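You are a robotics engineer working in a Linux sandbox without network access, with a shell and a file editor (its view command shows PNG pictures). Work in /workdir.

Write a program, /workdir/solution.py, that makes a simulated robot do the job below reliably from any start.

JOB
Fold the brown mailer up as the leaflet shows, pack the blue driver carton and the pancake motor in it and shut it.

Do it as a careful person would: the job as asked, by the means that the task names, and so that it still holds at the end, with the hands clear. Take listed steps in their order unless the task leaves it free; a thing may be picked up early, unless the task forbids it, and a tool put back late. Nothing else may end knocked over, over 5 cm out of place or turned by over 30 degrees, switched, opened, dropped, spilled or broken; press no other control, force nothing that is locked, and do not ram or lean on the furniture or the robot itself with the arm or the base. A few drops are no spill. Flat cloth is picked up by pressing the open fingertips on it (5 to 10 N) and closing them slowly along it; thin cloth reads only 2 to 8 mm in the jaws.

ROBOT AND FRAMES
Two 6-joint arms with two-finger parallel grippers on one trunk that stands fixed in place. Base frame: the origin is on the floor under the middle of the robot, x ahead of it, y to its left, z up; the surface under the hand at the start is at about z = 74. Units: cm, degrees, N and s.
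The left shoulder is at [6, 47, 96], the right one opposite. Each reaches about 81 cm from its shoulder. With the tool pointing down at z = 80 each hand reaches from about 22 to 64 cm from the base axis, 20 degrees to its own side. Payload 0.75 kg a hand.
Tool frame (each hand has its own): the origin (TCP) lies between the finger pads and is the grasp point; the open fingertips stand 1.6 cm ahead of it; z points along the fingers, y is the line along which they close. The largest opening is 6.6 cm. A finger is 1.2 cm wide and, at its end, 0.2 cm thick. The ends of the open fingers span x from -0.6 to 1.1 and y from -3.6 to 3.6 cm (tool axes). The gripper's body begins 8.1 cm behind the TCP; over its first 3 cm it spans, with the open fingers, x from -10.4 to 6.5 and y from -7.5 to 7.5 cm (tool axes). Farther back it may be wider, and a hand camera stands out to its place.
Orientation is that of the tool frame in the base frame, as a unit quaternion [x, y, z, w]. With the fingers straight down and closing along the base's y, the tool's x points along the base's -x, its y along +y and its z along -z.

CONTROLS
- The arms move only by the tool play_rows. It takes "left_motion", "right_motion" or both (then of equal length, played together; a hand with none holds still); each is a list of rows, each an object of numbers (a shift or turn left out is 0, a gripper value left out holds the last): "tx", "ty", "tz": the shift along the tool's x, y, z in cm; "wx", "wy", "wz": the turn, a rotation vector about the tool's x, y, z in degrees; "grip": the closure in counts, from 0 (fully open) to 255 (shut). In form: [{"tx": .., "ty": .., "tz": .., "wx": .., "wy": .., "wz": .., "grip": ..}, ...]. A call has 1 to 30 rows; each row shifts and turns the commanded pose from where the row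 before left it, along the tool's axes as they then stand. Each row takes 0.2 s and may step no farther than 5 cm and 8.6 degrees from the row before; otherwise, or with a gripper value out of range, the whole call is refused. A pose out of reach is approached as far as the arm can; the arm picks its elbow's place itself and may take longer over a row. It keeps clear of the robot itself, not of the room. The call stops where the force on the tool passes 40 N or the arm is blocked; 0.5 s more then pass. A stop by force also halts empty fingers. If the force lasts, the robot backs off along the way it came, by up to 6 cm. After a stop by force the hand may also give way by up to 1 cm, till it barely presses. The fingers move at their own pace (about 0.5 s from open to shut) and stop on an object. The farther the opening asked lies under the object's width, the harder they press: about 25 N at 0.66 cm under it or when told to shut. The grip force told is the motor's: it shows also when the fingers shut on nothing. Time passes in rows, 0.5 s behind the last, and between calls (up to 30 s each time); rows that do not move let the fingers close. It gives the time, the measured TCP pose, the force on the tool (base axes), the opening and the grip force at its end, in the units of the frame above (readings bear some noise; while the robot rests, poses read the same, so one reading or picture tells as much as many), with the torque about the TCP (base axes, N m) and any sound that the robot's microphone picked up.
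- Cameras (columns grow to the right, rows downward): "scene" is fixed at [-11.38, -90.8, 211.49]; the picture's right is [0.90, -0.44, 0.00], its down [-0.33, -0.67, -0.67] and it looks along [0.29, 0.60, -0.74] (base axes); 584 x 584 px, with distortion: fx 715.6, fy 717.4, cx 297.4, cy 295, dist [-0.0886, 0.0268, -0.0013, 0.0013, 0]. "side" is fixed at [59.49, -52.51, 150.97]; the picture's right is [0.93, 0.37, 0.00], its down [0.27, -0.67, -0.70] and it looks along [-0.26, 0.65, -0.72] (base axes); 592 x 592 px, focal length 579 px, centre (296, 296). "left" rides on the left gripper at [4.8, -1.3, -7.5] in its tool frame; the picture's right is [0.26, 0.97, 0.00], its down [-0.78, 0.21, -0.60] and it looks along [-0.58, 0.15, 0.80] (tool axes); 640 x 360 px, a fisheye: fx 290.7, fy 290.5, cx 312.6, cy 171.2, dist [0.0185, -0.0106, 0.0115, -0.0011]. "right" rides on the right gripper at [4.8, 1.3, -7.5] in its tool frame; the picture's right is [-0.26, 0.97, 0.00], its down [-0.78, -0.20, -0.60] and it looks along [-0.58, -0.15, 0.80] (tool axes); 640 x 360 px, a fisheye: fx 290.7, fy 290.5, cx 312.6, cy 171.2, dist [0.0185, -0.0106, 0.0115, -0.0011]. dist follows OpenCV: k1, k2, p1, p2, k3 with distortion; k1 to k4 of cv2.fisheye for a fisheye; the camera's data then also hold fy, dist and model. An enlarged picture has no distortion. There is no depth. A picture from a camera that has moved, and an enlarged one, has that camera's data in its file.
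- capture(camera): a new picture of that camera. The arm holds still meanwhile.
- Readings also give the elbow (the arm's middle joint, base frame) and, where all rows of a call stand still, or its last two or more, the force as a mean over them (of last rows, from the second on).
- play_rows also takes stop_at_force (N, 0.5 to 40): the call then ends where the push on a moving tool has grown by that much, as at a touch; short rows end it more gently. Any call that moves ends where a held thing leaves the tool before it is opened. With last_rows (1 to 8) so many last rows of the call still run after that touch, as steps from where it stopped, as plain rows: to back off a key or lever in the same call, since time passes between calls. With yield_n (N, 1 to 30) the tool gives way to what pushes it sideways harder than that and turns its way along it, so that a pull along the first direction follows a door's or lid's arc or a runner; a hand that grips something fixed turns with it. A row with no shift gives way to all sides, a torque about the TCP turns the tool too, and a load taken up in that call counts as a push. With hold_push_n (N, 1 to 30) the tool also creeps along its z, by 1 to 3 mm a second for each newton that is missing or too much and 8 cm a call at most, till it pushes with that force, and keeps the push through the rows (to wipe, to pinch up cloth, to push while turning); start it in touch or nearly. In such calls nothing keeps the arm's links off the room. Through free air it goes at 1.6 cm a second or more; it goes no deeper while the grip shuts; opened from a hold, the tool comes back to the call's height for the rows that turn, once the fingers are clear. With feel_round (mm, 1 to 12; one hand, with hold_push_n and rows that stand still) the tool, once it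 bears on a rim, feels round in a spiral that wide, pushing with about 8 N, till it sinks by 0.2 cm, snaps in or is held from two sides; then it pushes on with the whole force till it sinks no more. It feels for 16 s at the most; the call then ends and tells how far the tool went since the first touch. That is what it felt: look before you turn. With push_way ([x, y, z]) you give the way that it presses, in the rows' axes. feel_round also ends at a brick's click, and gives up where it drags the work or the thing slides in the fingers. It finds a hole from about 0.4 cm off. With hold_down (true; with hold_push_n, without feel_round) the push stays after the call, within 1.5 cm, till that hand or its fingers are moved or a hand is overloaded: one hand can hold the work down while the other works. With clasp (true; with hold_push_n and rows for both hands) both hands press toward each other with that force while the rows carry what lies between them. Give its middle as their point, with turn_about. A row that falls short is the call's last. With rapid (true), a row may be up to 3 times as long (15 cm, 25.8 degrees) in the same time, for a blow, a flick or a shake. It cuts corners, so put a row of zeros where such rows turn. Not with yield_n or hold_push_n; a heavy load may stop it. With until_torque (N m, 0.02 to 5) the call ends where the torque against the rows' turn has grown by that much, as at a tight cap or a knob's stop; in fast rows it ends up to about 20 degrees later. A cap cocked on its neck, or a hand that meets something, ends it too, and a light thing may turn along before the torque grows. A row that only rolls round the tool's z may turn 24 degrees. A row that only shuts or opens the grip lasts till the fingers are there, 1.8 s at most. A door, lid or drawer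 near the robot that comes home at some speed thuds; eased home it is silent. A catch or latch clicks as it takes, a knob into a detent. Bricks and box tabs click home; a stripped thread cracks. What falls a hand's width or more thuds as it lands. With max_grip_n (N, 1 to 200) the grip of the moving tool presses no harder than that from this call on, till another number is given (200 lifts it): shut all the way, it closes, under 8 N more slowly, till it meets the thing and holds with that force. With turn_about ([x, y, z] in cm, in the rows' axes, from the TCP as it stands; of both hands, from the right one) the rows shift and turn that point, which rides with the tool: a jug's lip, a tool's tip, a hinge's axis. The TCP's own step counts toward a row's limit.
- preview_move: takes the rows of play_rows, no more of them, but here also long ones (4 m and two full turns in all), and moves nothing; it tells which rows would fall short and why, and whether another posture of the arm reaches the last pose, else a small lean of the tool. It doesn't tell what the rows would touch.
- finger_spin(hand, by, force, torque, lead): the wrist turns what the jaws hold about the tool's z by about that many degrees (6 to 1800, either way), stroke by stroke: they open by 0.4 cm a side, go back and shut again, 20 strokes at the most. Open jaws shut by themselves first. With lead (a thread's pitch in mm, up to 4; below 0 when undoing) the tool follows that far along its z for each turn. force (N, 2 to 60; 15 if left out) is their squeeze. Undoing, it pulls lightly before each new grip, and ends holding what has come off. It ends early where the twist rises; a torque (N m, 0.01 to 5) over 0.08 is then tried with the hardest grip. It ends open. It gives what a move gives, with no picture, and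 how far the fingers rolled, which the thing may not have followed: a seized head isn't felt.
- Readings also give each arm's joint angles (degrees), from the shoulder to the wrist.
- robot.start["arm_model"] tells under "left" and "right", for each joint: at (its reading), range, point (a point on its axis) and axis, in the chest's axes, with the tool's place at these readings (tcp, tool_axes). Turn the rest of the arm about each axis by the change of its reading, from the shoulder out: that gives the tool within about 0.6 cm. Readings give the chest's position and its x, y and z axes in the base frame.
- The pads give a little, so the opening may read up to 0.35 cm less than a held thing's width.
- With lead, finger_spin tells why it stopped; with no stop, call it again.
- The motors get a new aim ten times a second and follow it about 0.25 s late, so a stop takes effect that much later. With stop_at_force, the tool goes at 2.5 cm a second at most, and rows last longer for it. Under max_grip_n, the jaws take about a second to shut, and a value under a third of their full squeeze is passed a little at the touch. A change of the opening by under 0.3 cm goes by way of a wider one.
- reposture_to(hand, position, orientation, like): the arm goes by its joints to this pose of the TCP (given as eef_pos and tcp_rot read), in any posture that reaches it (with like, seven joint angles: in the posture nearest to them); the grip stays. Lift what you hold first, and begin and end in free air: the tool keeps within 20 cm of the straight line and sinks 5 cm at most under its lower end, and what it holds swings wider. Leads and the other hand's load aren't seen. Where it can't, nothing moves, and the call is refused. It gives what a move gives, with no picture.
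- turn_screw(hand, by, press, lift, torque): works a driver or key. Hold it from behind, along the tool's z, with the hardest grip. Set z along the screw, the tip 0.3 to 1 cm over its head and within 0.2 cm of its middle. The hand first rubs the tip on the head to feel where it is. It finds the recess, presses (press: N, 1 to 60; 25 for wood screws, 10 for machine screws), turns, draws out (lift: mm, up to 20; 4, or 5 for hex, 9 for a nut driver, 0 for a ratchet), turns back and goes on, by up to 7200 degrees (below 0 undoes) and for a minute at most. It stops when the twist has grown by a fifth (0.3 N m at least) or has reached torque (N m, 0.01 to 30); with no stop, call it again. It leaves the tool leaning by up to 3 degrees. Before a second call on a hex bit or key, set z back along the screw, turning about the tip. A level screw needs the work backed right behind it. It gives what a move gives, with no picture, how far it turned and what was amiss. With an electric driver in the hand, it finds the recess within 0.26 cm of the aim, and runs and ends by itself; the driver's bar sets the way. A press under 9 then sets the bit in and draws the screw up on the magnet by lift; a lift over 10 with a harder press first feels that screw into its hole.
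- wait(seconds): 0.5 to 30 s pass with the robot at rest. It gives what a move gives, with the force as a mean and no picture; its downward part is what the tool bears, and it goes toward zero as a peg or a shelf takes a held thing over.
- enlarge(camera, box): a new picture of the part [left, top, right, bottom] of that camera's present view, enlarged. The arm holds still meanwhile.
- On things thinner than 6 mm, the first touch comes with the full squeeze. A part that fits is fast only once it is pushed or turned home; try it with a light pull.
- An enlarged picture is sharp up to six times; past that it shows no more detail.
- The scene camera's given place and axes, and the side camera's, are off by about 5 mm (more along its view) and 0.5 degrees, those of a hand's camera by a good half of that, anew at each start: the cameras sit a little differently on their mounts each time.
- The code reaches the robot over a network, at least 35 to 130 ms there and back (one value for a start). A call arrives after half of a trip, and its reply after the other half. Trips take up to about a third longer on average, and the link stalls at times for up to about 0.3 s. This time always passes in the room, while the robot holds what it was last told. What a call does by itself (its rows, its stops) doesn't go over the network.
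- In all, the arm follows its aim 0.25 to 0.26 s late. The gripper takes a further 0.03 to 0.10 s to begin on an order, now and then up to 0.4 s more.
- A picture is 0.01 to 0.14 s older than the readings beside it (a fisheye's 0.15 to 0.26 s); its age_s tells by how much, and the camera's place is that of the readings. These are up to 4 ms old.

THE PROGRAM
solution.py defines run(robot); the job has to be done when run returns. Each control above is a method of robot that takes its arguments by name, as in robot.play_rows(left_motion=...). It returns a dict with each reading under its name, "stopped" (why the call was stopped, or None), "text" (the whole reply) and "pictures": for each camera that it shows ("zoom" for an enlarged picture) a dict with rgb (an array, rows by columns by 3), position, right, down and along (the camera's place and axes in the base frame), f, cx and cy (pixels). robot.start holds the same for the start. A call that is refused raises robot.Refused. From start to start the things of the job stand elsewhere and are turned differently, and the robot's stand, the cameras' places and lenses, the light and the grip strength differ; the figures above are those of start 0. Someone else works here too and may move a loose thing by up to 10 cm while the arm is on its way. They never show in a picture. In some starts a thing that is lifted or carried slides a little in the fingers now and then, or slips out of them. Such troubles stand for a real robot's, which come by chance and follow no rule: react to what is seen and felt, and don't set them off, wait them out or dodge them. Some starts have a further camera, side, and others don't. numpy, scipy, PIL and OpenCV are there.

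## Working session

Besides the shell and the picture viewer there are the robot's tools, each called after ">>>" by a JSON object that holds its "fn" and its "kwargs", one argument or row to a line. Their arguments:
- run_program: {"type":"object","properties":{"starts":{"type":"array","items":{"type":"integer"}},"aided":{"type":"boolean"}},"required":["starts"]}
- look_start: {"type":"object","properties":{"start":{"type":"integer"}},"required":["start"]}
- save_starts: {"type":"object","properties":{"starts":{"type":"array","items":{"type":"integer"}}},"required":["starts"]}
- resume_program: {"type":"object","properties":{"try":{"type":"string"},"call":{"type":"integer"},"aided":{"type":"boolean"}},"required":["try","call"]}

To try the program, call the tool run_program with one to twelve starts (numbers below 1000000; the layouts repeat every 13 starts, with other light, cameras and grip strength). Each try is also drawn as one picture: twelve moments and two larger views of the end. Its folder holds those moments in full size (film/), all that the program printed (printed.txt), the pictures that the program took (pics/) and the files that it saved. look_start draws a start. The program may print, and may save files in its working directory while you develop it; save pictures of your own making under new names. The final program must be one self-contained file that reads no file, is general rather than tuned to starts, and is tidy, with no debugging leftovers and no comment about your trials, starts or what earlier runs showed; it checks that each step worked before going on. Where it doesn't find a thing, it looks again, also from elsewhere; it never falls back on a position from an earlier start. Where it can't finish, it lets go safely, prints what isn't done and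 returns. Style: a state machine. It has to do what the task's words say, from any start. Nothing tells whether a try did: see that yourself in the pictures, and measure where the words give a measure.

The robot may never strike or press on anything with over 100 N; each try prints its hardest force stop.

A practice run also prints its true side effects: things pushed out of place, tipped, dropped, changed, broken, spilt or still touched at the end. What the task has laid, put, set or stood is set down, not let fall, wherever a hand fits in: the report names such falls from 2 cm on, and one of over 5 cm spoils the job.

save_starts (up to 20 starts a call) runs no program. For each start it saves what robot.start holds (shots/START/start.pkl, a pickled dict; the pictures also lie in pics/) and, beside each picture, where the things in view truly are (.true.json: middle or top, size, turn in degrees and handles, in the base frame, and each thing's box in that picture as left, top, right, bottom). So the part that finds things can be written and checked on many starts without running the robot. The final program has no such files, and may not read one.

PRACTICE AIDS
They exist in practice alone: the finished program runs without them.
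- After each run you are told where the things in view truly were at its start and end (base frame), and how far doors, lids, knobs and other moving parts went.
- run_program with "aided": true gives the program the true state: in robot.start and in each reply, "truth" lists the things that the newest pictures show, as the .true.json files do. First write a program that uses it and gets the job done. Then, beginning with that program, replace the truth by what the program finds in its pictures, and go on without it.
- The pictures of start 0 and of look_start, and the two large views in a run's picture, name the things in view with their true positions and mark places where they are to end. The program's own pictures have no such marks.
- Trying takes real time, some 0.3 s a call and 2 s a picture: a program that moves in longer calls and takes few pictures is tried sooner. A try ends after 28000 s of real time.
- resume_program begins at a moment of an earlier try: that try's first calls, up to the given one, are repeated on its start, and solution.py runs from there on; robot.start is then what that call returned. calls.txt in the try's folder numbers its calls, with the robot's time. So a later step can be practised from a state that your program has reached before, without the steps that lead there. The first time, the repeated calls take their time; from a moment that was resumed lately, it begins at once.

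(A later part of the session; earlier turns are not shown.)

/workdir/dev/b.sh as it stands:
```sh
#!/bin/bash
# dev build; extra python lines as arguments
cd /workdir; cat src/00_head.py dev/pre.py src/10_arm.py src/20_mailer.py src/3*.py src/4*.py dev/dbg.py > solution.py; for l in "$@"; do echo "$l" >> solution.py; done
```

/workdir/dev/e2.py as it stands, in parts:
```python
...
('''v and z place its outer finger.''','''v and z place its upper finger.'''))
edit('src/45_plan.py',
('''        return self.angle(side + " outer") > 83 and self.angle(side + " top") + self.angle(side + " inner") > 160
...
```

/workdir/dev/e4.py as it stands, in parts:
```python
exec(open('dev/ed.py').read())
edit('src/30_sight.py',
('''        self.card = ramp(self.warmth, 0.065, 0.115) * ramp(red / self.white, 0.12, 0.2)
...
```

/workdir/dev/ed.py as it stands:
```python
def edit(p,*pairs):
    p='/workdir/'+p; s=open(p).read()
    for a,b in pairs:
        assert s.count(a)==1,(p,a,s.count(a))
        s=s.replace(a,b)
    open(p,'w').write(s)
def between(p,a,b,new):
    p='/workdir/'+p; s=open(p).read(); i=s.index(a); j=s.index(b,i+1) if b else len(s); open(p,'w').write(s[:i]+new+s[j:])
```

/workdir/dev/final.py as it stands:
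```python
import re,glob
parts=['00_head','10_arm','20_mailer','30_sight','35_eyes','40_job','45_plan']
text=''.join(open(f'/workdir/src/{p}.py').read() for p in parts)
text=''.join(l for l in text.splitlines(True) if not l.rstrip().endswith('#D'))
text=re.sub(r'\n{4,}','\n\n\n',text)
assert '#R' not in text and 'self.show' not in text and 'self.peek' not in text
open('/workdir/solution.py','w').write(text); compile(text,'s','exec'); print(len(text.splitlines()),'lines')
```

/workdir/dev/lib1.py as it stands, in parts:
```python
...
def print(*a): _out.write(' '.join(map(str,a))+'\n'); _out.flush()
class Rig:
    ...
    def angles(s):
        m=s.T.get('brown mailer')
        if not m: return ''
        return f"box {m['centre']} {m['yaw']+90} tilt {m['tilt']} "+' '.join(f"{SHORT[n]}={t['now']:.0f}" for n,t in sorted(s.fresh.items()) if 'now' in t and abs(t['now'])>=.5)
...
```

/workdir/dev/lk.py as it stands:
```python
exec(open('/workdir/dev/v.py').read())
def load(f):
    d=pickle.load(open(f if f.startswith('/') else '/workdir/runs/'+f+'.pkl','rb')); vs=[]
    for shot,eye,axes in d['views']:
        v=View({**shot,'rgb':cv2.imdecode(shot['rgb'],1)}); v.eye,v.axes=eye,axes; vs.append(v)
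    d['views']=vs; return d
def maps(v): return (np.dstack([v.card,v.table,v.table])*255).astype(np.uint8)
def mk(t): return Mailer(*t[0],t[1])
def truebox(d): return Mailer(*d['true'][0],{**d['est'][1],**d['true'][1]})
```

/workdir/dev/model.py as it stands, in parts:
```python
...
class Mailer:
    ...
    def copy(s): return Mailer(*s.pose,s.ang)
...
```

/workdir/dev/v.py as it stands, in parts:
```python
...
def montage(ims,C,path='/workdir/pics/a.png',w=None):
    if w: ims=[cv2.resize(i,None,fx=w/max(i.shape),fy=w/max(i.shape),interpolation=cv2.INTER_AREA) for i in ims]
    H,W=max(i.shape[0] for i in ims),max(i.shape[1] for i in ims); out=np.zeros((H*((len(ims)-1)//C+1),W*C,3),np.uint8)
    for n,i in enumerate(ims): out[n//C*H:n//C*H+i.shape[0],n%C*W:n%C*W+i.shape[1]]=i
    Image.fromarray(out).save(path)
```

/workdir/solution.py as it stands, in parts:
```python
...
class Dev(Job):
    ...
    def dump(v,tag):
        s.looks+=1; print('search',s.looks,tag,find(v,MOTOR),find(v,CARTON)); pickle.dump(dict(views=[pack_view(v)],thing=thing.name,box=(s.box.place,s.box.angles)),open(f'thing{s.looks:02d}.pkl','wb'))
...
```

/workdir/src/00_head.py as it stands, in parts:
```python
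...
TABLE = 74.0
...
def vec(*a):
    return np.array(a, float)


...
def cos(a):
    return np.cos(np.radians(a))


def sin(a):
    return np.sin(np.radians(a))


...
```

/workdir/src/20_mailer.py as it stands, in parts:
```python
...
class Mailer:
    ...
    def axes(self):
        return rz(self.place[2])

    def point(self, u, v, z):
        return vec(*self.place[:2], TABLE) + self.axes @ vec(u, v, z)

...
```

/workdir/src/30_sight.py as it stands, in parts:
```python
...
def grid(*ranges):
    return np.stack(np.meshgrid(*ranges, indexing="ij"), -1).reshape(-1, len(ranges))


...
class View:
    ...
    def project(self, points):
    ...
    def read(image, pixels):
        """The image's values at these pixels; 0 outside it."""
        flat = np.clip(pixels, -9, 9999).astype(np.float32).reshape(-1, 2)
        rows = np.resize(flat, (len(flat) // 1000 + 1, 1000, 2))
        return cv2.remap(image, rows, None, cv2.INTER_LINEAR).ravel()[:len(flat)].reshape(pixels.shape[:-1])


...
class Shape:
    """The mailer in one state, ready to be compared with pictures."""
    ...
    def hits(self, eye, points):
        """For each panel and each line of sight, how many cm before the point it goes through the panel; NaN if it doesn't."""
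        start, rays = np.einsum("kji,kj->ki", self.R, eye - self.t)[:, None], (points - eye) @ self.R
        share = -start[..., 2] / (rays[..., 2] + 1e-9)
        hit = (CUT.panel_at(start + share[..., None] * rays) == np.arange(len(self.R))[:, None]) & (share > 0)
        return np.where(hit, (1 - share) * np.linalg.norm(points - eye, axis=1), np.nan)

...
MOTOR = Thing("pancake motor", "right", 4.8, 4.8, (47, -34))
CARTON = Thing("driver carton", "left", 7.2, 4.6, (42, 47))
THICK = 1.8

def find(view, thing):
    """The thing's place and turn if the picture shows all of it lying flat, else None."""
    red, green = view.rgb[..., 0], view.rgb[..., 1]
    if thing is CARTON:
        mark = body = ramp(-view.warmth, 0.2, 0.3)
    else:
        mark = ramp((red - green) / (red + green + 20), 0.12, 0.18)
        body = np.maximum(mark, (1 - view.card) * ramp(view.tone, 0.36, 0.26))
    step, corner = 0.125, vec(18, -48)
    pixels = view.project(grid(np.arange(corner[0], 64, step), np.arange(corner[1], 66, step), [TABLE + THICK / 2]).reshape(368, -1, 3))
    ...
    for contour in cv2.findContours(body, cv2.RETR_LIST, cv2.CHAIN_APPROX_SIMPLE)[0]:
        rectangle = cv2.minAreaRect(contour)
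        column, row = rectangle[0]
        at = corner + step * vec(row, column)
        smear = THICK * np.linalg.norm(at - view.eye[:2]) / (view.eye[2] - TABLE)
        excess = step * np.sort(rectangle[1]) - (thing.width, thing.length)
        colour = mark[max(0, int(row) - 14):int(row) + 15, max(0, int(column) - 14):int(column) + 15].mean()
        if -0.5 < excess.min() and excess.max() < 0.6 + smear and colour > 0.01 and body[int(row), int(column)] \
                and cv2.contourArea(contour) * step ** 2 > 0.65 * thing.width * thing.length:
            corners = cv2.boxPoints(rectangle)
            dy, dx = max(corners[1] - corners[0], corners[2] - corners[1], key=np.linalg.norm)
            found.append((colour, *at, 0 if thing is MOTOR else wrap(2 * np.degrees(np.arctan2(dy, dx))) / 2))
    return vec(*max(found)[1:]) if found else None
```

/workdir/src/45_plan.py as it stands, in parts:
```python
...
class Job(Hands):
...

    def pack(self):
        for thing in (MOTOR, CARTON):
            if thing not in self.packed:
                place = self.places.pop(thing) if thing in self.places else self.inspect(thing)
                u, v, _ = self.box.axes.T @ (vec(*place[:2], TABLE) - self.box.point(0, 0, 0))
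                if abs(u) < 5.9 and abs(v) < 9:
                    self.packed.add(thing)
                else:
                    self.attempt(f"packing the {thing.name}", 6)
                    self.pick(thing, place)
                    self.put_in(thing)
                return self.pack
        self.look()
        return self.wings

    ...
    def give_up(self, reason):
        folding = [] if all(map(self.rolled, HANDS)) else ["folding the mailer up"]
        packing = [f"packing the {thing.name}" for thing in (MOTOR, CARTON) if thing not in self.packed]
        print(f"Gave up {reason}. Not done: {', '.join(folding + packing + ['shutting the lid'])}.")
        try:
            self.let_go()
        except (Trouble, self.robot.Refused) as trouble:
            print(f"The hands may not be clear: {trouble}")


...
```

>>> {"fn": "resume_program", "kwargs": {
  "try": "101_start26",
  "call": 319,
  "aided": true
}}

```text
start 26: the program ran to its end; ended at 915 s after 45 calls; force stops 1, the hardest at 40 N; side effects: none; picture: runs/102_start26/film.png
truly, at the start (base frame, cm): brown mailer middle [34.3, 14.3, 74.1], turned -93.0 degrees; blue driver carton middle [31.2, 41.9, 74.9], turned -10.0 degrees; brown mailer inside top [34.7, 14.3, 74.3], turned -93.0 degrees; pancake motor middle [42.0, -20.8, 74.9], turned -80.0 degrees; brown mailer right front ear middle [24.6, 2.7, 74.1], turned to -0.0 degrees (shut 90.0, open 0.0); brown mailer right outer wall middle [33.5, 1.3, 74.1], turned to -0.0 degrees (shut 90.0, open 0.0); brown mailer right wall top middle [33.3, -2.2, 74.1], turned to 0.0 degrees (shut 90.0, open 0.0); brown mailer right inner wall middle [33.1, -5.6, 74.1], turned to 0.0 degrees (shut 90.0, open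 0.0); brown mailer front wall middle [25.3, 14.8, 74.1], turned to 0.0 degrees (shut 90.0, open 0.0); brown mailer right back ear middle [42.4, 1.6, 74.1], turned to 0.0 degrees (shut 90.0, open 0.0); brown mailer left inner wall middle [35.5, 34.2, 74.1], turned to 0.0 degrees (shut 90.0, open 0.0); brown mailer left wall top middle [35.3, 30.7, 74.1], turned to 0.0 degrees (shut 90.0, open 0.0); brown mailer left back ear middle [43.9, 25.8, 74.1], turned to 0.0 degrees (shut 90.0, open 0.0); brown mailer left outer wall middle [35.1, 27.3, 74.1], turned to -0.0 degrees (shut 90.0, open 0.0); brown mailer back wall middle [43.3, 13.7, 74.1], turned to -0.0 degrees (shut 90.0, open 0.0); brown mailer left lid wing middle [52.9, 24.2, 74.1], turned to 0.0 degrees (shut 90.0, open 0.0)
truly, at the end (base frame, cm): brown mailer middle [39.2, -9.0, 74.1], turned -90.0 degrees; blue driver carton middle [42.3, 46.8, 74.9], turned -1.0 degrees; brown mailer inside top [39.6, -9.0, 74.3], turned -90.0 degrees; pancake motor middle [37.8, -38.4, 74.9], turned -80.0 degrees; brown mailer tuck flap middle [46.0, -9.0, 94.7], turned to 0.3 degrees (shut 90.0, open 0.0); brown mailer left lid wing middle [45.8, 2.0, 86.2], turned to 0.8 degrees (shut 90.0, open 0.0); brown mailer right lid wing middle [45.8, -20.0, 86.2], turned to 1.2 degrees (shut 90.0, open 0.0); brown mailer left inner wall middle [39.2, 7.0, 81.4], turned to 26.5 degrees (shut 90.0, open 0.0); brown mailer right wall top middle [39.2, -18.5, 80.4], turned to 92.5 degrees (shut 90.0, open 0.0); brown mailer lid middle [45.8, -9.0, 86.2], turned to 3.7 degrees (shut 90.0, open 0.0); brown mailer left wall top middle [39.2, 6.2, 78.0], turned to 17.8 degrees (shut 90.0, open 0.0); brown mailer left front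 ear middle [35.9, 0.6, 77.1], turned to 86.5 degrees (shut 90.0, open 0.0); brown mailer right front ear middle [36.0, -18.5, 77.1], turned to 89.5 degrees (shut 90.0, open 0.0); brown mailer right outer wall middle [39.2, -18.9, 77.3], turned to 89.6 degrees (shut 90.0, open 0.0); brown mailer right inner wall middle [39.2, -18.2, 77.3], turned to 86.8 degrees (shut 90.0, open 0.0); brown mailer left back ear middle [42.7, 0.6, 77.4], turned to 87.0 degrees (shut 90.0, open 0.0)
truly, parts that move: brown mailer right front ear turns from 90 (shut) to 0 (open) degrees: -0 at the start, -47.8 to 155.3 on the way, 89.5 at the end; brown mailer right outer wall turns from 90 (shut) to 0 (open) degrees: -0 at the start, -0.1 to 91 on the way, 89.6 at the end; brown mailer right wall top turns from 90 (shut) to 0 (open) degrees: 0 at the start, -0.3 to 94 on the way, 92.5 at the end; brown mailer right inner wall turns from 90 (shut) to 0 (open) degrees: 0 at the start, 0 to 124.1 on the way, 86.8 at the end; brown mailer front wall turns from 90 (shut) to 0 (open) degrees: 0 at the start, 0 to 152 on the way, 91 at the end; brown mailer right back ear turns from 90 (shut) to 0 (open) degrees: 0 at the start, -18.7 to 157 on the way, 89.5 at the end; brown mailer left inner wall turns from 90 (shut) to 0 (open) degrees: 0 at the start, 0 to 56.2 on the way, 26.5 at the end; brown mailer left wall top turns from 90 (shut) to 0 (open) degrees: 0 at the start, -0.3 to 38.4 on the way, 17.8 at the end
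```

```bash
cd /workdir && ls runs/102_start26; cut -c1-220 runs/102_start26/out.txt | head -70; python3 - <<'E'
exec(open('dev/lk.py').read())
ims=[]
for f in sorted(glob.glob('runs/102_start26/thing*'))[:7]:
    d=load('/workdir/'+f); v=d['views'][0]; im=v.shot['rgb'].copy(); p=find(v,MOTOR)
    if p is not None: cv2.circle(im,tuple(v.project(vec(*p[:2],75)).astype(int)),25,(255,0,0),1)
    ims.append(im)
montage(ims,3,w=560)
E
```

```text
calls.txt
film
film.png
look01.pkl
out.txt
pics
points.pkl
printed.txt
solution.py
thing02.pkl
thing03.pkl
thing04.pkl
thing05.pkl
thing06.pkl
thing07.pkl
thing08.pkl
thing09.pkl
thing10.pkl
thing11.pkl
thing12.pkl
thing13.pkl
thing14.pkl
thing15.pkl
thing16.pkl
thing17.pkl
astray ['left', 'right'] [array([ 0.8 ,  0.64, -0.84]), array([ 0.66, -2.17,  2.91])]
astray ['right'] [array([-0.4 , -0.19,  0.5 ])]
poor fit [234.39 714.08 112.72]
amiss ['left top'] ['left outer', 'left top']
[7 846s 11r] LOOK1 [39.22 -8.93  0.64] d[ 1.72 -5.91 -2.03] err[0.19 0.   0.47] fit 595/761/0 F=90 B=85 Lt=96(+78) Li=89(+63)
inspect pancake motor None
inspect pancake motor None
search 4 over None None
search 5 (38, -26) None None
search 6 (48, -31) [ 38.22 -38.47   0.  ] None
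search 7 (32, -17) None None
astray ['right'] [array([ 0.17,  0.05, -1.15])]
search 8 (46, -5) None None
astray ['right'] [array([-0.23, -0.52,  0.22])]
astray ['right'] [array([-0.27, -0.48,  0.21])]
search 9 (32, -37) [ 38.25 -38.44   0.  ] None
search 10 wide None None
search 11 over None None
search 12 (38, 36) None [41.81 47.12  0.  ]
search 13 (48, 41) None [41.81 47.06  0.  ]
search 14 (32, 27) [ 38.15 -38.02   0.  ] None
search 15 (46, 15) None [41.69 47.06  0.  ]
search 16 (32, 47) None [41.88 47.06  0.  ]
search 17 wide None None
GAVE UP until 914.9 79
```

View /workdir/pics/a.png

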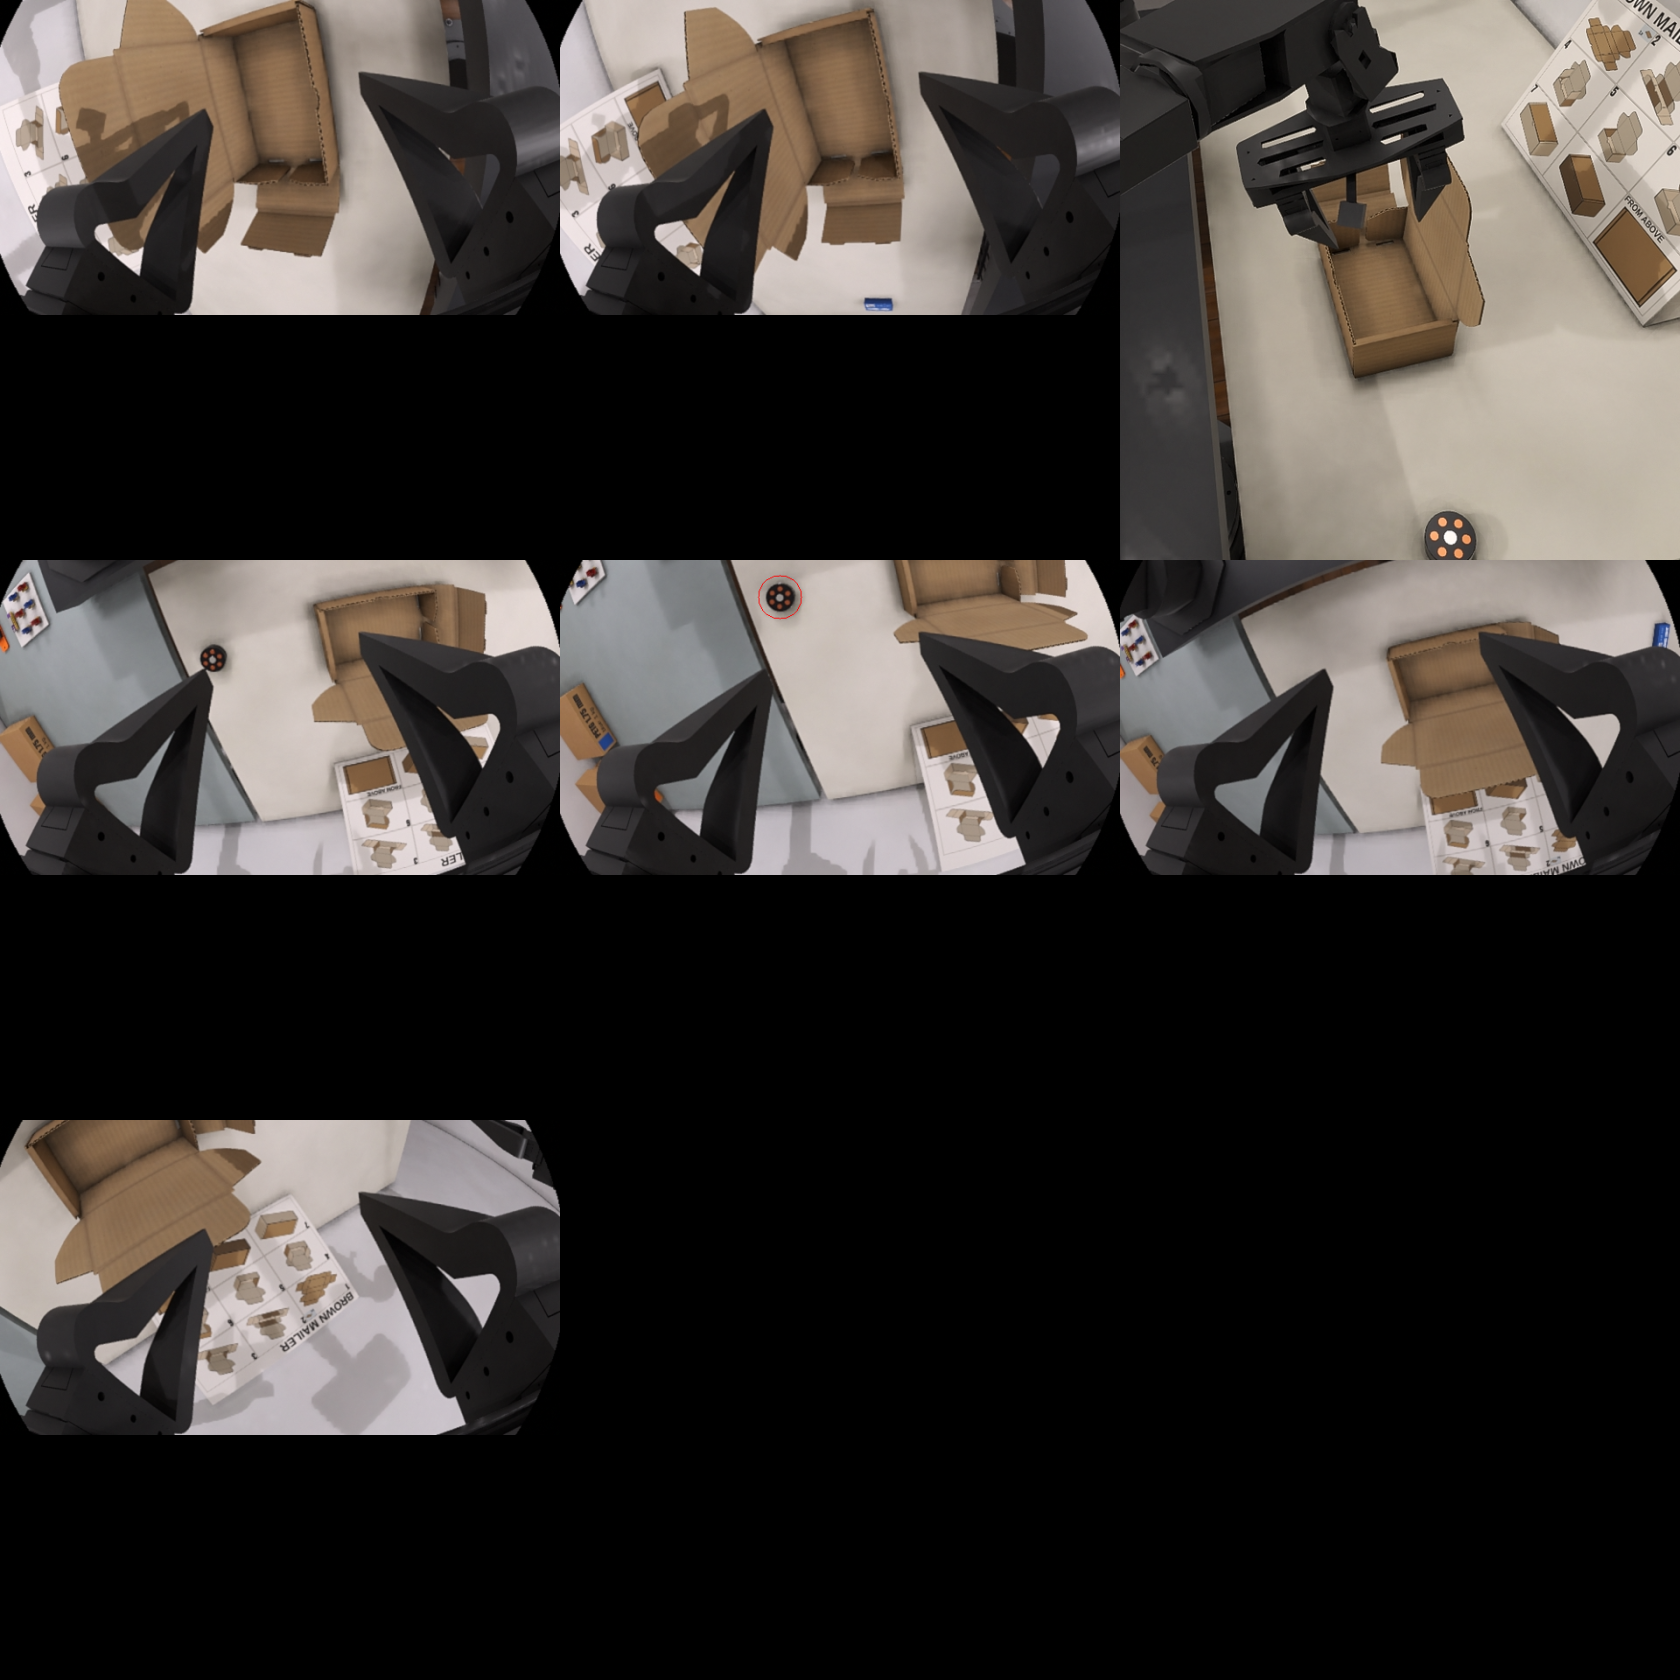

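```bash
cd /workdir && python3 dev/final.py; nproc; cat > dev/fp.py <<'E'
exec(open('/workdir/dev/lk.py').read())
from multiprocessing import Pool
cv2.setNumThreads(1)
def one(f):
    d=load(f); out=[]; box=mk(d['est'] if 'est' in d else d['box'])
    for i,v in enumerate(d['views']):
        for th in (MOTOR,CARTON):
            p=find(v,th,box) if find.__code__.co_argcount>2 else find(v,th)
            if p is not None:
                u,w,_=box.axes.T@(vec(*p[:2],TABLE)-box.point(0,0,0))
                out.append((f[14:-4],i,th.name,p,'park' if np.linalg.norm(p[:2]-th.parking)<2.5 else 'in' if abs(u)<3 and abs(w+3.2*(1 if th is MOTOR else -1))<1.5 and box.angles['left outer']>80 else 'else'))
    return out
if __name__=='__main__':
    fs=sorted(sum([glob.glob(f'/workdir/runs/{r}_start*/{k}*.pkl') for r in sys.argv[2:] for k in('look','thing')],[]))
    with Pool(8) as P: R=sum(P.map(one,fs,4),[])
    pickle.dump(R,open(f'/tmp/fp_{sys.argv[1]}.pkl','wb'))
    print(len(fs),Counter((r[2],r[4]) for r in R))
    last=None
    for r in R:
        if r[4]=='else':
            key=(r[0].split('/')[0],r[2],tuple((r[3][:2]/3).round()))
            if r[2]==MOTOR.name or r[3][1]<40: print(r[:4])
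E
time python3 dev/fp.py a 098 099 101 102 | tail -70
```

```text
1733 lines
2
1073 Counter({('driver carton', 'in'): 406, ('driver carton', 'else'): 356, ('pancake motor', 'park'): 292, ('pancake motor', 'in'): 262, ('driver carton', 'park'): 243, ('pancake motor', 'else'): 55})
('098_start12/look08', 0, 'pancake motor', array([44.96,  6.45,  0.  ]))
('098_start12/look09', 0, 'pancake motor', array([44.06,  6.16,  0.  ]))
('098_start12/look20', 0, 'pancake motor', array([42.15,  5.99,  0.  ]))
('098_start12/look20', 2, 'pancake motor', array([30.04, 11.2 ,  0.  ]))
('098_start12/look24', 2, 'pancake motor', array([31.05, 13.81,  0.  ]))
('098_start12/look26', 2, 'pancake motor', array([32.76, 12.71,  0.  ]))
('098_start5/look28', 0, 'pancake motor', array([33.31,  2.12,  0.  ]))
('098_start7/look18', 2, 'pancake motor', array([33.12, 12.  ,  0.  ]))
('098_start9/look18', 0, 'pancake motor', array([32.48, -6.95,  0.  ]))
('098_start9/look19', 0, 'pancake motor', array([32.48, -6.97,  0.  ]))
('098_start9/look20', 0, 'pancake motor', array([32.58, -6.92,  0.  ]))
('098_start9/look21', 0, 'pancake motor', array([41.05, -6.67,  0.  ]))
('098_start9/look22', 2, 'pancake motor', array([33.07, 11.41,  0.  ]))
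('099_start13/look18', 2, 'pancake motor', array([33.13, 11.41,  0.  ]))
('099_start14/look31', 0, 'pancake motor', array([ 38.83, -13.15,   0.  ]))
('099_start14/look31', 2, 'pancake motor', array([31.69, 14.  ,  0.  ]))
('099_start17/look14', 0, 'pancake motor', array([ 32.57, -10.52,   0.  ]))
('099_start17/look15', 0, 'pancake motor', array([ 32.56, -10.56,   0.  ]))
('099_start17/look16', 0, 'pancake motor', array([ 32.73, -11.5 ,   0.  ]))
('099_start17/look17', 0, 'pancake motor', array([ 33.99, -10.2 ,   0.  ]))
('099_start20/look01', 1, 'pancake motor', array([ 45.19, -31.64,   0.  ]))
('099_start20/look03', 1, 'pancake motor', array([ 45.03, -31.5 ,   0.  ]))
('099_start20/look04', 1, 'pancake motor', array([ 45.08, -31.6 ,   0.  ]))
('099_start20/look07', 0, 'pancake motor', array([ 45.3 , -32.04,   0.  ]))
('099_start20/look08', 0, 'pancake motor', array([ 45.3 , -32.09,   0.  ]))
('099_start20/look08', 1, 'pancake motor', array([ 45.21, -31.88,   0.  ]))
('099_start20/look09', 0, 'pancake motor', array([ 45.3 , -32.09,   0.  ]))
('099_start20/look09', 1, 'pancake motor', array([ 45.25, -31.88,   0.  ]))
('099_start20/look18', 0, 'pancake motor', array([ 45.38, -32.06,   0.  ]))
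('099_start20/look18', 1, 'pancake motor', array([ 45.23, -31.85,   0.  ]))
('099_start20/look21', 0, 'pancake motor', array([ 45.27, -32.04,   0.  ]))
('099_start20/look21', 1, 'pancake motor', array([ 45.21, -31.92,   0.  ]))
('099_start21/look23', 0, 'pancake motor', array([ 45.86, -27.8 ,   0.  ]))
('101_start26/look24', 1, 'pancake motor', array([ 37.92, -38.25,   0.  ]))
('101_start26/look33', 0, 'pancake motor', array([33.08,  1.39,  0.  ]))
('101_start26/look34', 1, 'pancake motor', array([37.03, -8.79,  0.  ]))
('101_start28/look26', 0, 'driver carton', array([37.35,  5.08, -1.3 ]))
('101_start28/look27', 0, 'driver carton', array([36.19,  1.38,  0.  ]))
('101_start28/look28', 0, 'driver carton', array([36.94,  1.38,  0.  ]))
('101_start28/look29', 0, 'driver carton', array([37.  ,  1.38,  0.  ]))
('101_start28/look30', 0, 'driver carton', array([33.44,  4.06,  0.  ]))
('101_start28/look31', 0, 'driver carton', array([33.12,  4.25,  0.  ]))
('101_start29/look13', 0, 'pancake motor', array([39.6 ,  7.91,  0.  ]))
('101_start29/look19', 0, 'pancake motor', array([39.69,  7.1 ,  0.  ]))
('101_start29/look20', 0, 'pancake motor', array([39.56,  7.25,  0.  ]))
('101_start29/look21', 0, 'pancake motor', array([40.21,  6.93,  0.  ]))
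('101_start29/look22', 0, 'pancake motor', array([40.17,  6.67,  0.  ]))
('101_start29/look26', 0, 'pancake motor', array([ 43.01, -34.68,   0.  ]))
('101_start29/look26', 1, 'pancake motor', array([ 43.01, -34.72,   0.  ]))
('101_start30/look13', 0, 'pancake motor', array([40.11,  8.42,  0.  ]))
('101_start30/look16', 0, 'pancake motor', array([ 40.96, -11.83,   0.  ]))
('101_start30/look17', 0, 'pancake motor', array([ 41.19, -11.75,   0.  ]))
('101_start30/look20', 0, 'pancake motor', array([40.12, 11.56,  0.  ]))
('101_start30/look20', 1, 'pancake motor', array([33.38, -7.75,  0.  ]))
('101_start30/look21', 0, 'pancake motor', array([40.41, -8.34,  0.  ]))
('101_start30/look25', 0, 'pancake motor', array([41.25, 11.19,  0.  ]))
('101_start32/look18', 1, 'pancake motor', array([33.21, -7.22,  0.  ]))
('102_start26/look01', 1, 'pancake motor', array([ 38.04, -38.23,   0.  ]))
('102_start26/thing06', 0, 'pancake motor', array([ 38.22, -38.47,   0.  ]))
('102_start26/thing09', 0, 'pancake motor', array([ 38.25, -38.44,   0.  ]))
('102_start26/thing14', 0, 'pancake motor', array([ 38.15, -38.02,   0.  ]))
real	1m20.297s
user	1m50.912s
sys	0m47.598s
```

```bash
cd /workdir && python3 - <<'E'
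exec(open('dev/lk.py').read())
R=pickle.load(open('/tmp/fp_a.pkl','rb')); rows=[]; ims=[]; last=None
for f,i,n,p,k in R:
    if n!=MOTOR.name: continue
    if f!=last: d=load(f); last=f
    v=d['views'][i]; box=mk(d['est'] if 'est' in d else d['box'])
    g=grid(np.arange(-.8,.81,.2),np.arange(-.8,.81,.2),[THICK])+vec(*p[:2],TABLE)
    a=np.arange(0,360,10); ring=np.c_[1.6*cos(a),1.6*sin(a),0*a+THICK]+vec(*p[:2],TABLE)
    hub=v.read(v.tone*(1-v.card),v.project(g)).max(); rim=np.median(v.read(v.tone,v.project(ring)))
    h=Shape(box).hits(v.eye,vec(*p[:2],TABLE+THICK)[None]); hid=np.nanmax(np.r_[h.ravel(),-9])
    false=k=='else' and p[1]>-20
    rows.append((false,k,i,hub,rim,hub/rim,hid,f))
for key in ((False,'park'),(False,'in'),(False,'else'),(True,'else')):
    a=np.array([r[3:7] for r in rows if r[:2]==key]); print(key,len(a)); print(np.percentile(a,[0,2,10,50,90,98,100],axis=0).T)
print([(r[7],r[2],round(r[5],1),round(r[6],1)) for r in rows if not r[0] and (r[5]<2.2 or r[6]>0)])
print([(r[7],r[2],round(r[5],1),round(r[6],1)) for r in rows if r[0] and (r[5]>1.5 or r[6]<=0)])
E
```

```text
(False, 'park') 292
[[ 0.44  0.47  0.54  0.64  0.77  0.81  0.84]
 [ 0.14  0.15  0.17  0.2   0.25  0.27  0.55]
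 [ 1.24  1.93  2.36  3.09  4.1   4.44  4.79]
 [-9.   -9.   -9.   -9.   -9.   -9.   -9.  ]]
(False, 'in') 262
[[ 0.4   0.42  0.48  0.62  0.8   0.96  1.02]
 [ 0.05  0.08  0.09  0.13  0.16  0.19  0.25]
 [ 2.87  4.04  4.34  4.88  5.53  6.22  7.91]
 [-3.27 -3.06 -2.88 -2.03 -1.84 -1.82 -1.77]]
(False, 'else') 20
[[ 0.5   0.52  0.55  0.68  0.78  0.83  0.83]
 [ 0.15  0.16  0.19  0.23  0.24  0.25  0.26]
 [ 2.14  2.19  2.34  3.04  4.13  4.23  4.26]
 [-9.   -9.   -9.   -9.   -9.   -9.   -9.  ]]
(True, 'else') 35
[[ 0.    0.    0.    0.    0.    0.16  0.2 ]
 [ 0.11  0.12  0.14  0.19  0.26  0.29  0.31]
 [ 0.    0.    0.    0.    0.    1.02  1.47]
 [-2.61 -2.36  2.02  3.23  4.16  5.35  7.72]]
[('098_start1/look01', 1, np.float32(1.9), np.float64(-9.0)), ('098_start1/look04', 1, np.float32(2.1), np.float64(-9.0)), ('098_start2/look03', 1, np.float32(2.0), np.float64(-9.0)), ('098_start6/look01', 1, np.float32(2.0), np.float64(-9.0)), ('098_start6/look05', 1, np.float32(2.0), np.float64(-9.0)), ('098_start7/look01', 1, np.float32(1.9), np.float64(-9.0)), ('098_start7/look02', 1, np.float32(1.9), np.float64(-9.0)), ('098_start7/look05', 1, np.float32(1.9), np.float64(-9.0)), ('099_start14/look03', 1, np.float32(2.1), np.float64(-9.0)), ('099_start14/look04', 1, np.float32(1.9), np.float64(-9.0)), ('099_start14/look06', 1, np.float32(1.8), np.float64(-9.0)), ('099_start16/look31', 1, np.float32(2.1), np.float64(-9.0)), ('099_start20/look01', 1, np.float32(2.1), np.float64(-9.0)), ('099_start22/look02', 0, np.float32(1.2), np.float64(-9.0)), ('099_start22/look03', 0, np.float32(1.2), np.float64(-9.0))]
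[('098_start5/look28', 0, np.float32(1.5), np.float64(-2.6)), ('101_start26/look33', 0, np.float32(0.8), np.float64(-2.2))]
```

```bash
cd /workdir && python3 - <<'E'
exec(open('dev/ed.py').read())
edit('src/30_sight.py',
('''def find(view, thing):
''','''def shows_hub(view, at):
    """The motor's bright hub tells it from card in deep shadow."""
    spots = grid(*[np.linspace(-0.8, 0.8, 9)] * 2, [TABLE + THICK]) + (*at, 0)
    return view.read(view.tone * (1 - view.card), view.project(spots)).max() > 0.3


def find(view, thing):
'''),
('''> 0.65 * thing.width * thing.length:''','''> 0.65 * thing.width * thing.length and (thing is CARTON or shows_hub(view, at)):'''))
edit('src/45_plan.py',
('''    def pack(self):
        for thing in (MOTOR, CARTON):''','''    def pack(self):
        for thing in (CARTON, MOTOR):'''),
('''for thing in (MOTOR, CARTON) if thing not in self.packed''','''for thing in (CARTON, MOTOR) if thing not in self.packed'''))
E
python3 dev/fp.py b 098 099 101 102 | grep -v "099_start20\|101_start28" ; ls runs/102_start26/pics | head -30; python3 - <<'E'
exec(open('/workdir/dev/lk.py').read())
ims=[load('102_start26/thing%02d'%i)['views'][0].shot['rgb'] for i in (10,17)]
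print([i.shape for i in ims]); montage(ims,2)
E
```

```text
1073 Counter({('driver carton', 'in'): 406, ('driver carton', 'else'): 356, ('pancake motor', 'park'): 299, ('pancake motor', 'in'): 264, ('driver carton', 'park'): 243, ('pancake motor', 'else'): 20})
('099_start21/look23', 0, 'pancake motor', array([ 45.86, -27.8 ,   0.  ]))
('101_start26/look24', 1, 'pancake motor', array([ 37.92, -38.25,   0.  ]))
('101_start29/look26', 0, 'pancake motor', array([ 43.01, -34.68,   0.  ]))
('101_start29/look26', 1, 'pancake motor', array([ 43.01, -34.72,   0.  ]))
('102_start26/look01', 1, 'pancake motor', array([ 38.04, -38.23,   0.  ]))
('102_start26/thing06', 0, 'pancake motor', array([ 38.22, -38.47,   0.  ]))
('102_start26/thing09', 0, 'pancake motor', array([ 38.25, -38.44,   0.  ]))
('102_start26/thing14', 0, 'pancake motor', array([ 38.15, -38.02,   0.  ]))
367_right.json
367_right.png
368_scene.json
368_scene.png
372_zoom.json
372_zoom.png
373_left.json
373_left.png
374_right.json
374_right.png
377_right.json
377_right.png
381_right.json
381_right.png
383_zoom.json
383_zoom.png
385_right.json
385_right.png
387_right.json
387_right.png
389_right.json
389_right.png
392_right.json
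392_right.png
398_right.json
398_right.png
400_zoom.json
400_zoom.png
401_zoom.json
401_zoom.png
[(584, 584, 3), (584, 584, 3)]
```

```bash
cd /workdir && ls pics | head -50
```

```text
a.png
all_scene.png
b.png
leaf.png
rect.png
```

View /workdir/pics/leaf.png

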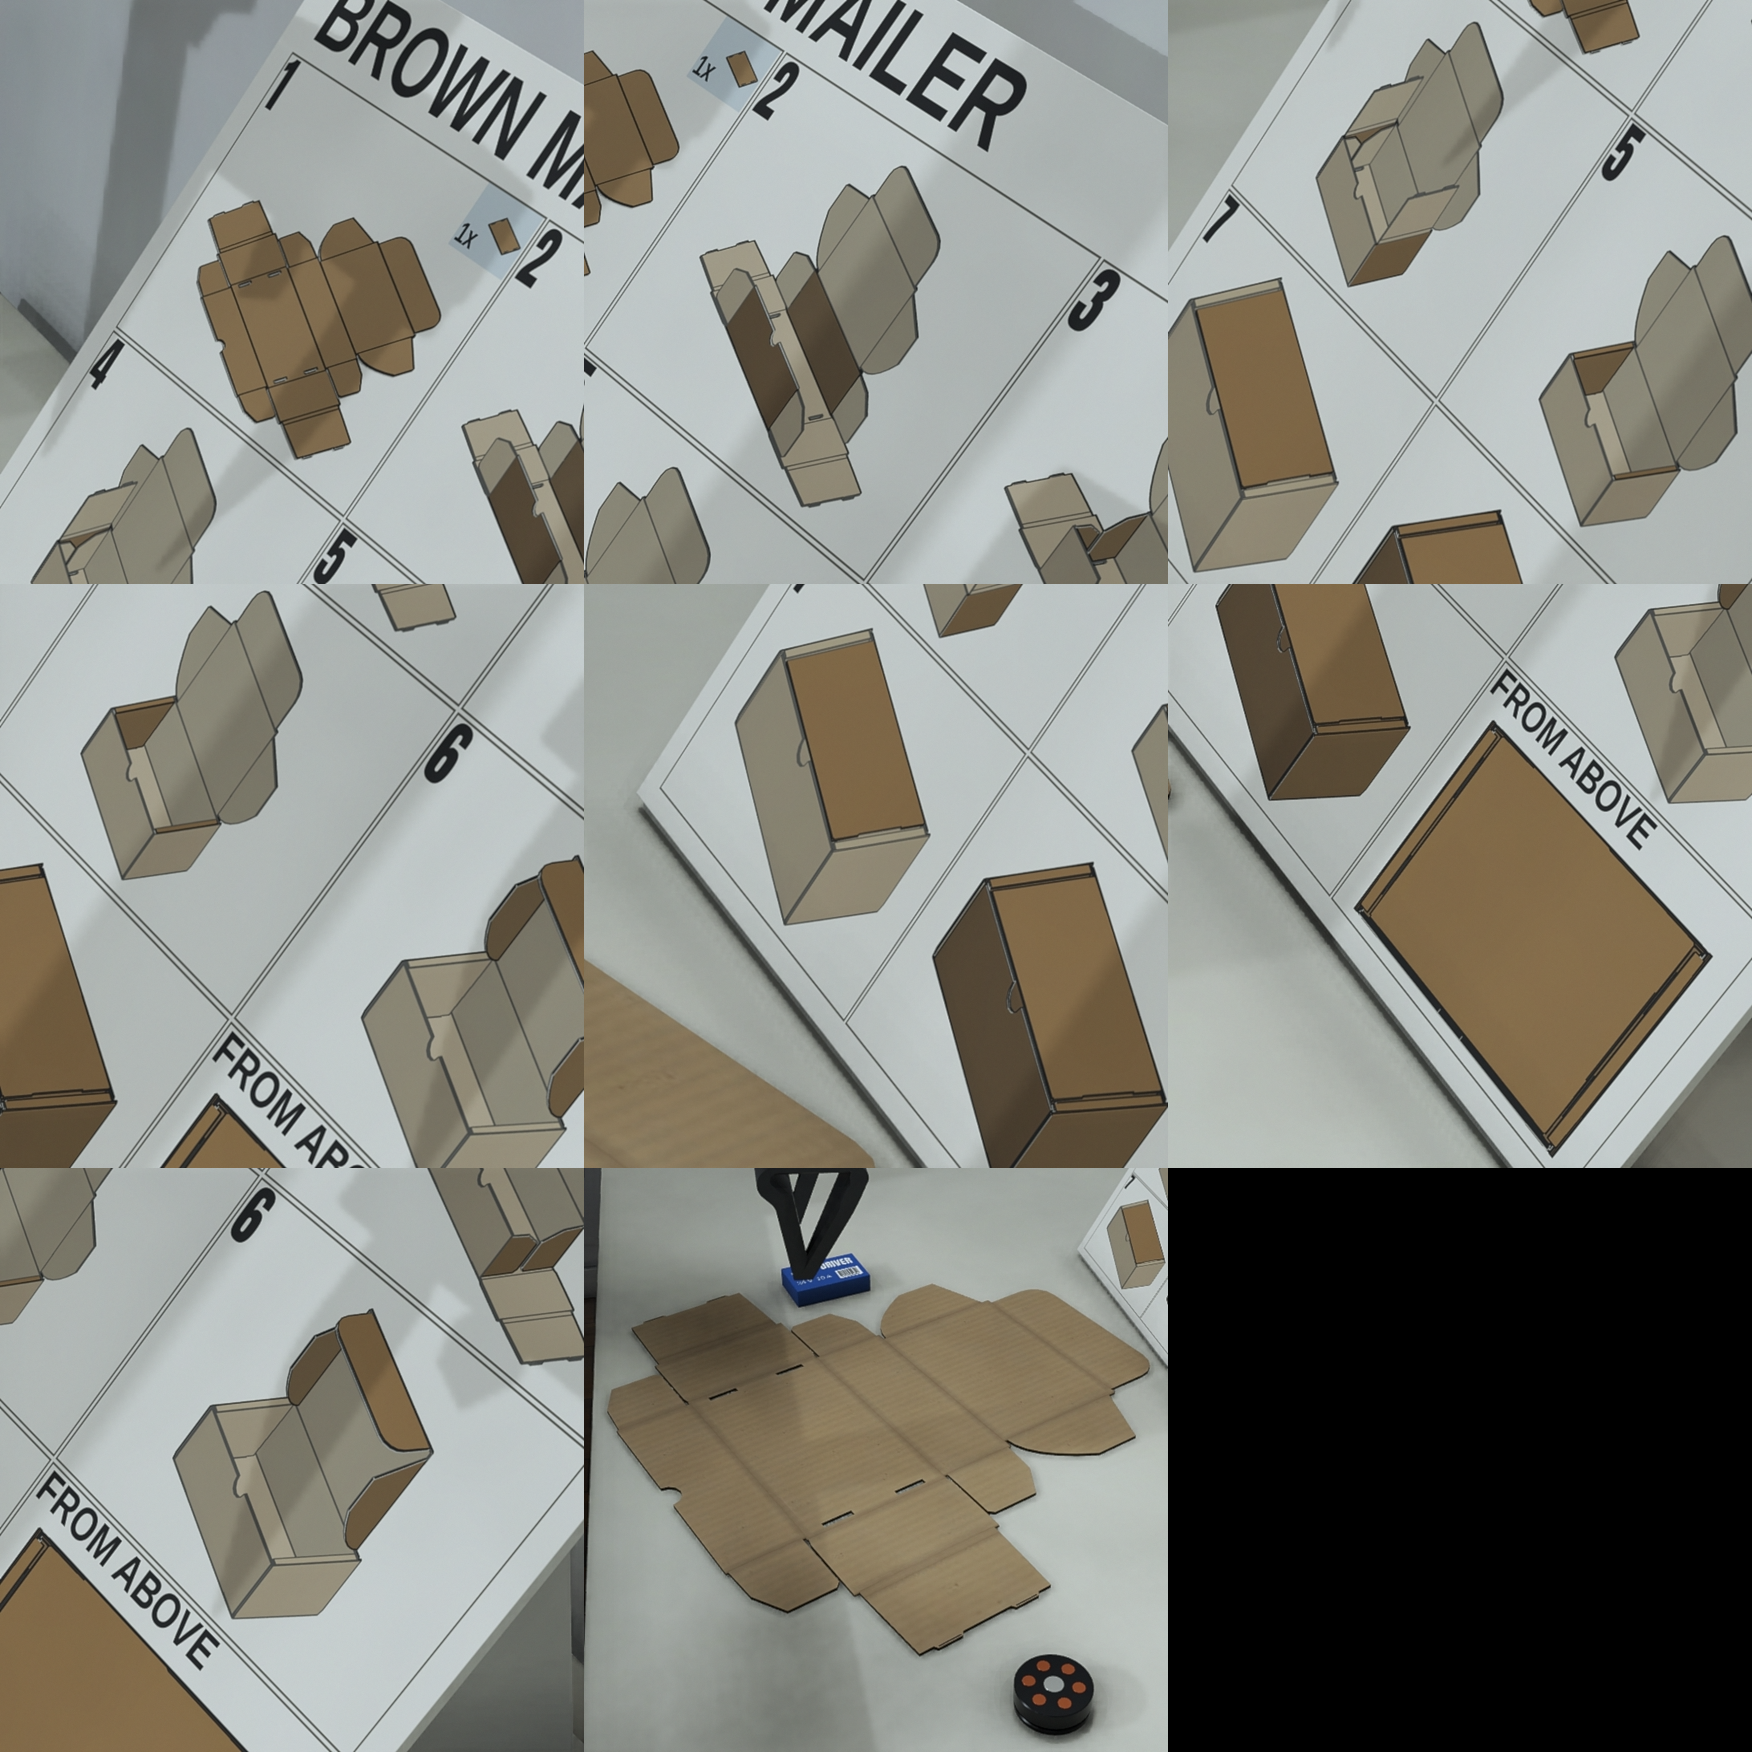

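```bash
cd /workdir && bash dev/b.sh PEEK=False && python3 dev/mock.py | grep -v '^\[' | tail -8; cat dev/sum.py
```

```text
265 shut:1737/crease_tuck:1434 [  73   44  101 -128   76   60] [33 57 68 62 73  3] l wrist-stand 0.6
--- tucking the lid in 1
274 shut:1740/tuck_in:1467 [ 48  38  63  24  65 -50] [34 58 65 62 73  5] r fingers-back 0.6
275 shut:1740/tuck_in:1469 [ 49  35  69  24  61 -49] [34 58 65 62 73  5] r fingers-back 0.6
276 shut:1740/tuck_in:1472 [ 69  31  96 -34  31   5] [34 57 66 62 73  5] r fingers-back 0.6
--- pressing the lid home 1
DONE 916.6000000000001 54 
time 917 calls 286
import sys,glob,re
for d in sorted(glob.glob(f'/workdir/runs/{sys.argv[1]}_*'),key=lambda d:int(d.split('start')[-1])):
    L=open(d+'/out.txt').read().split('\n'); o=[]
    for l in L:
        m=re.match(r'--- (.*) (\d+)$',l)
        if m:
            if int(m[2])>1: o.append(m[1].replace('the ','')+' '+m[2])
        elif re.match(r'(STOP|poor|amiss|GAVE|Gave|DONE|[a-z_]+: )',l): o.append('<'+l[:int(sys.argv[2]) if len(sys.argv)>2 else 70]+'>')
        elif 'no click' in l: o.append('noclick')
        elif 'thud' in l: o.append('THUD')
    print(d.split('/')[-1],'; '.join(o))
```

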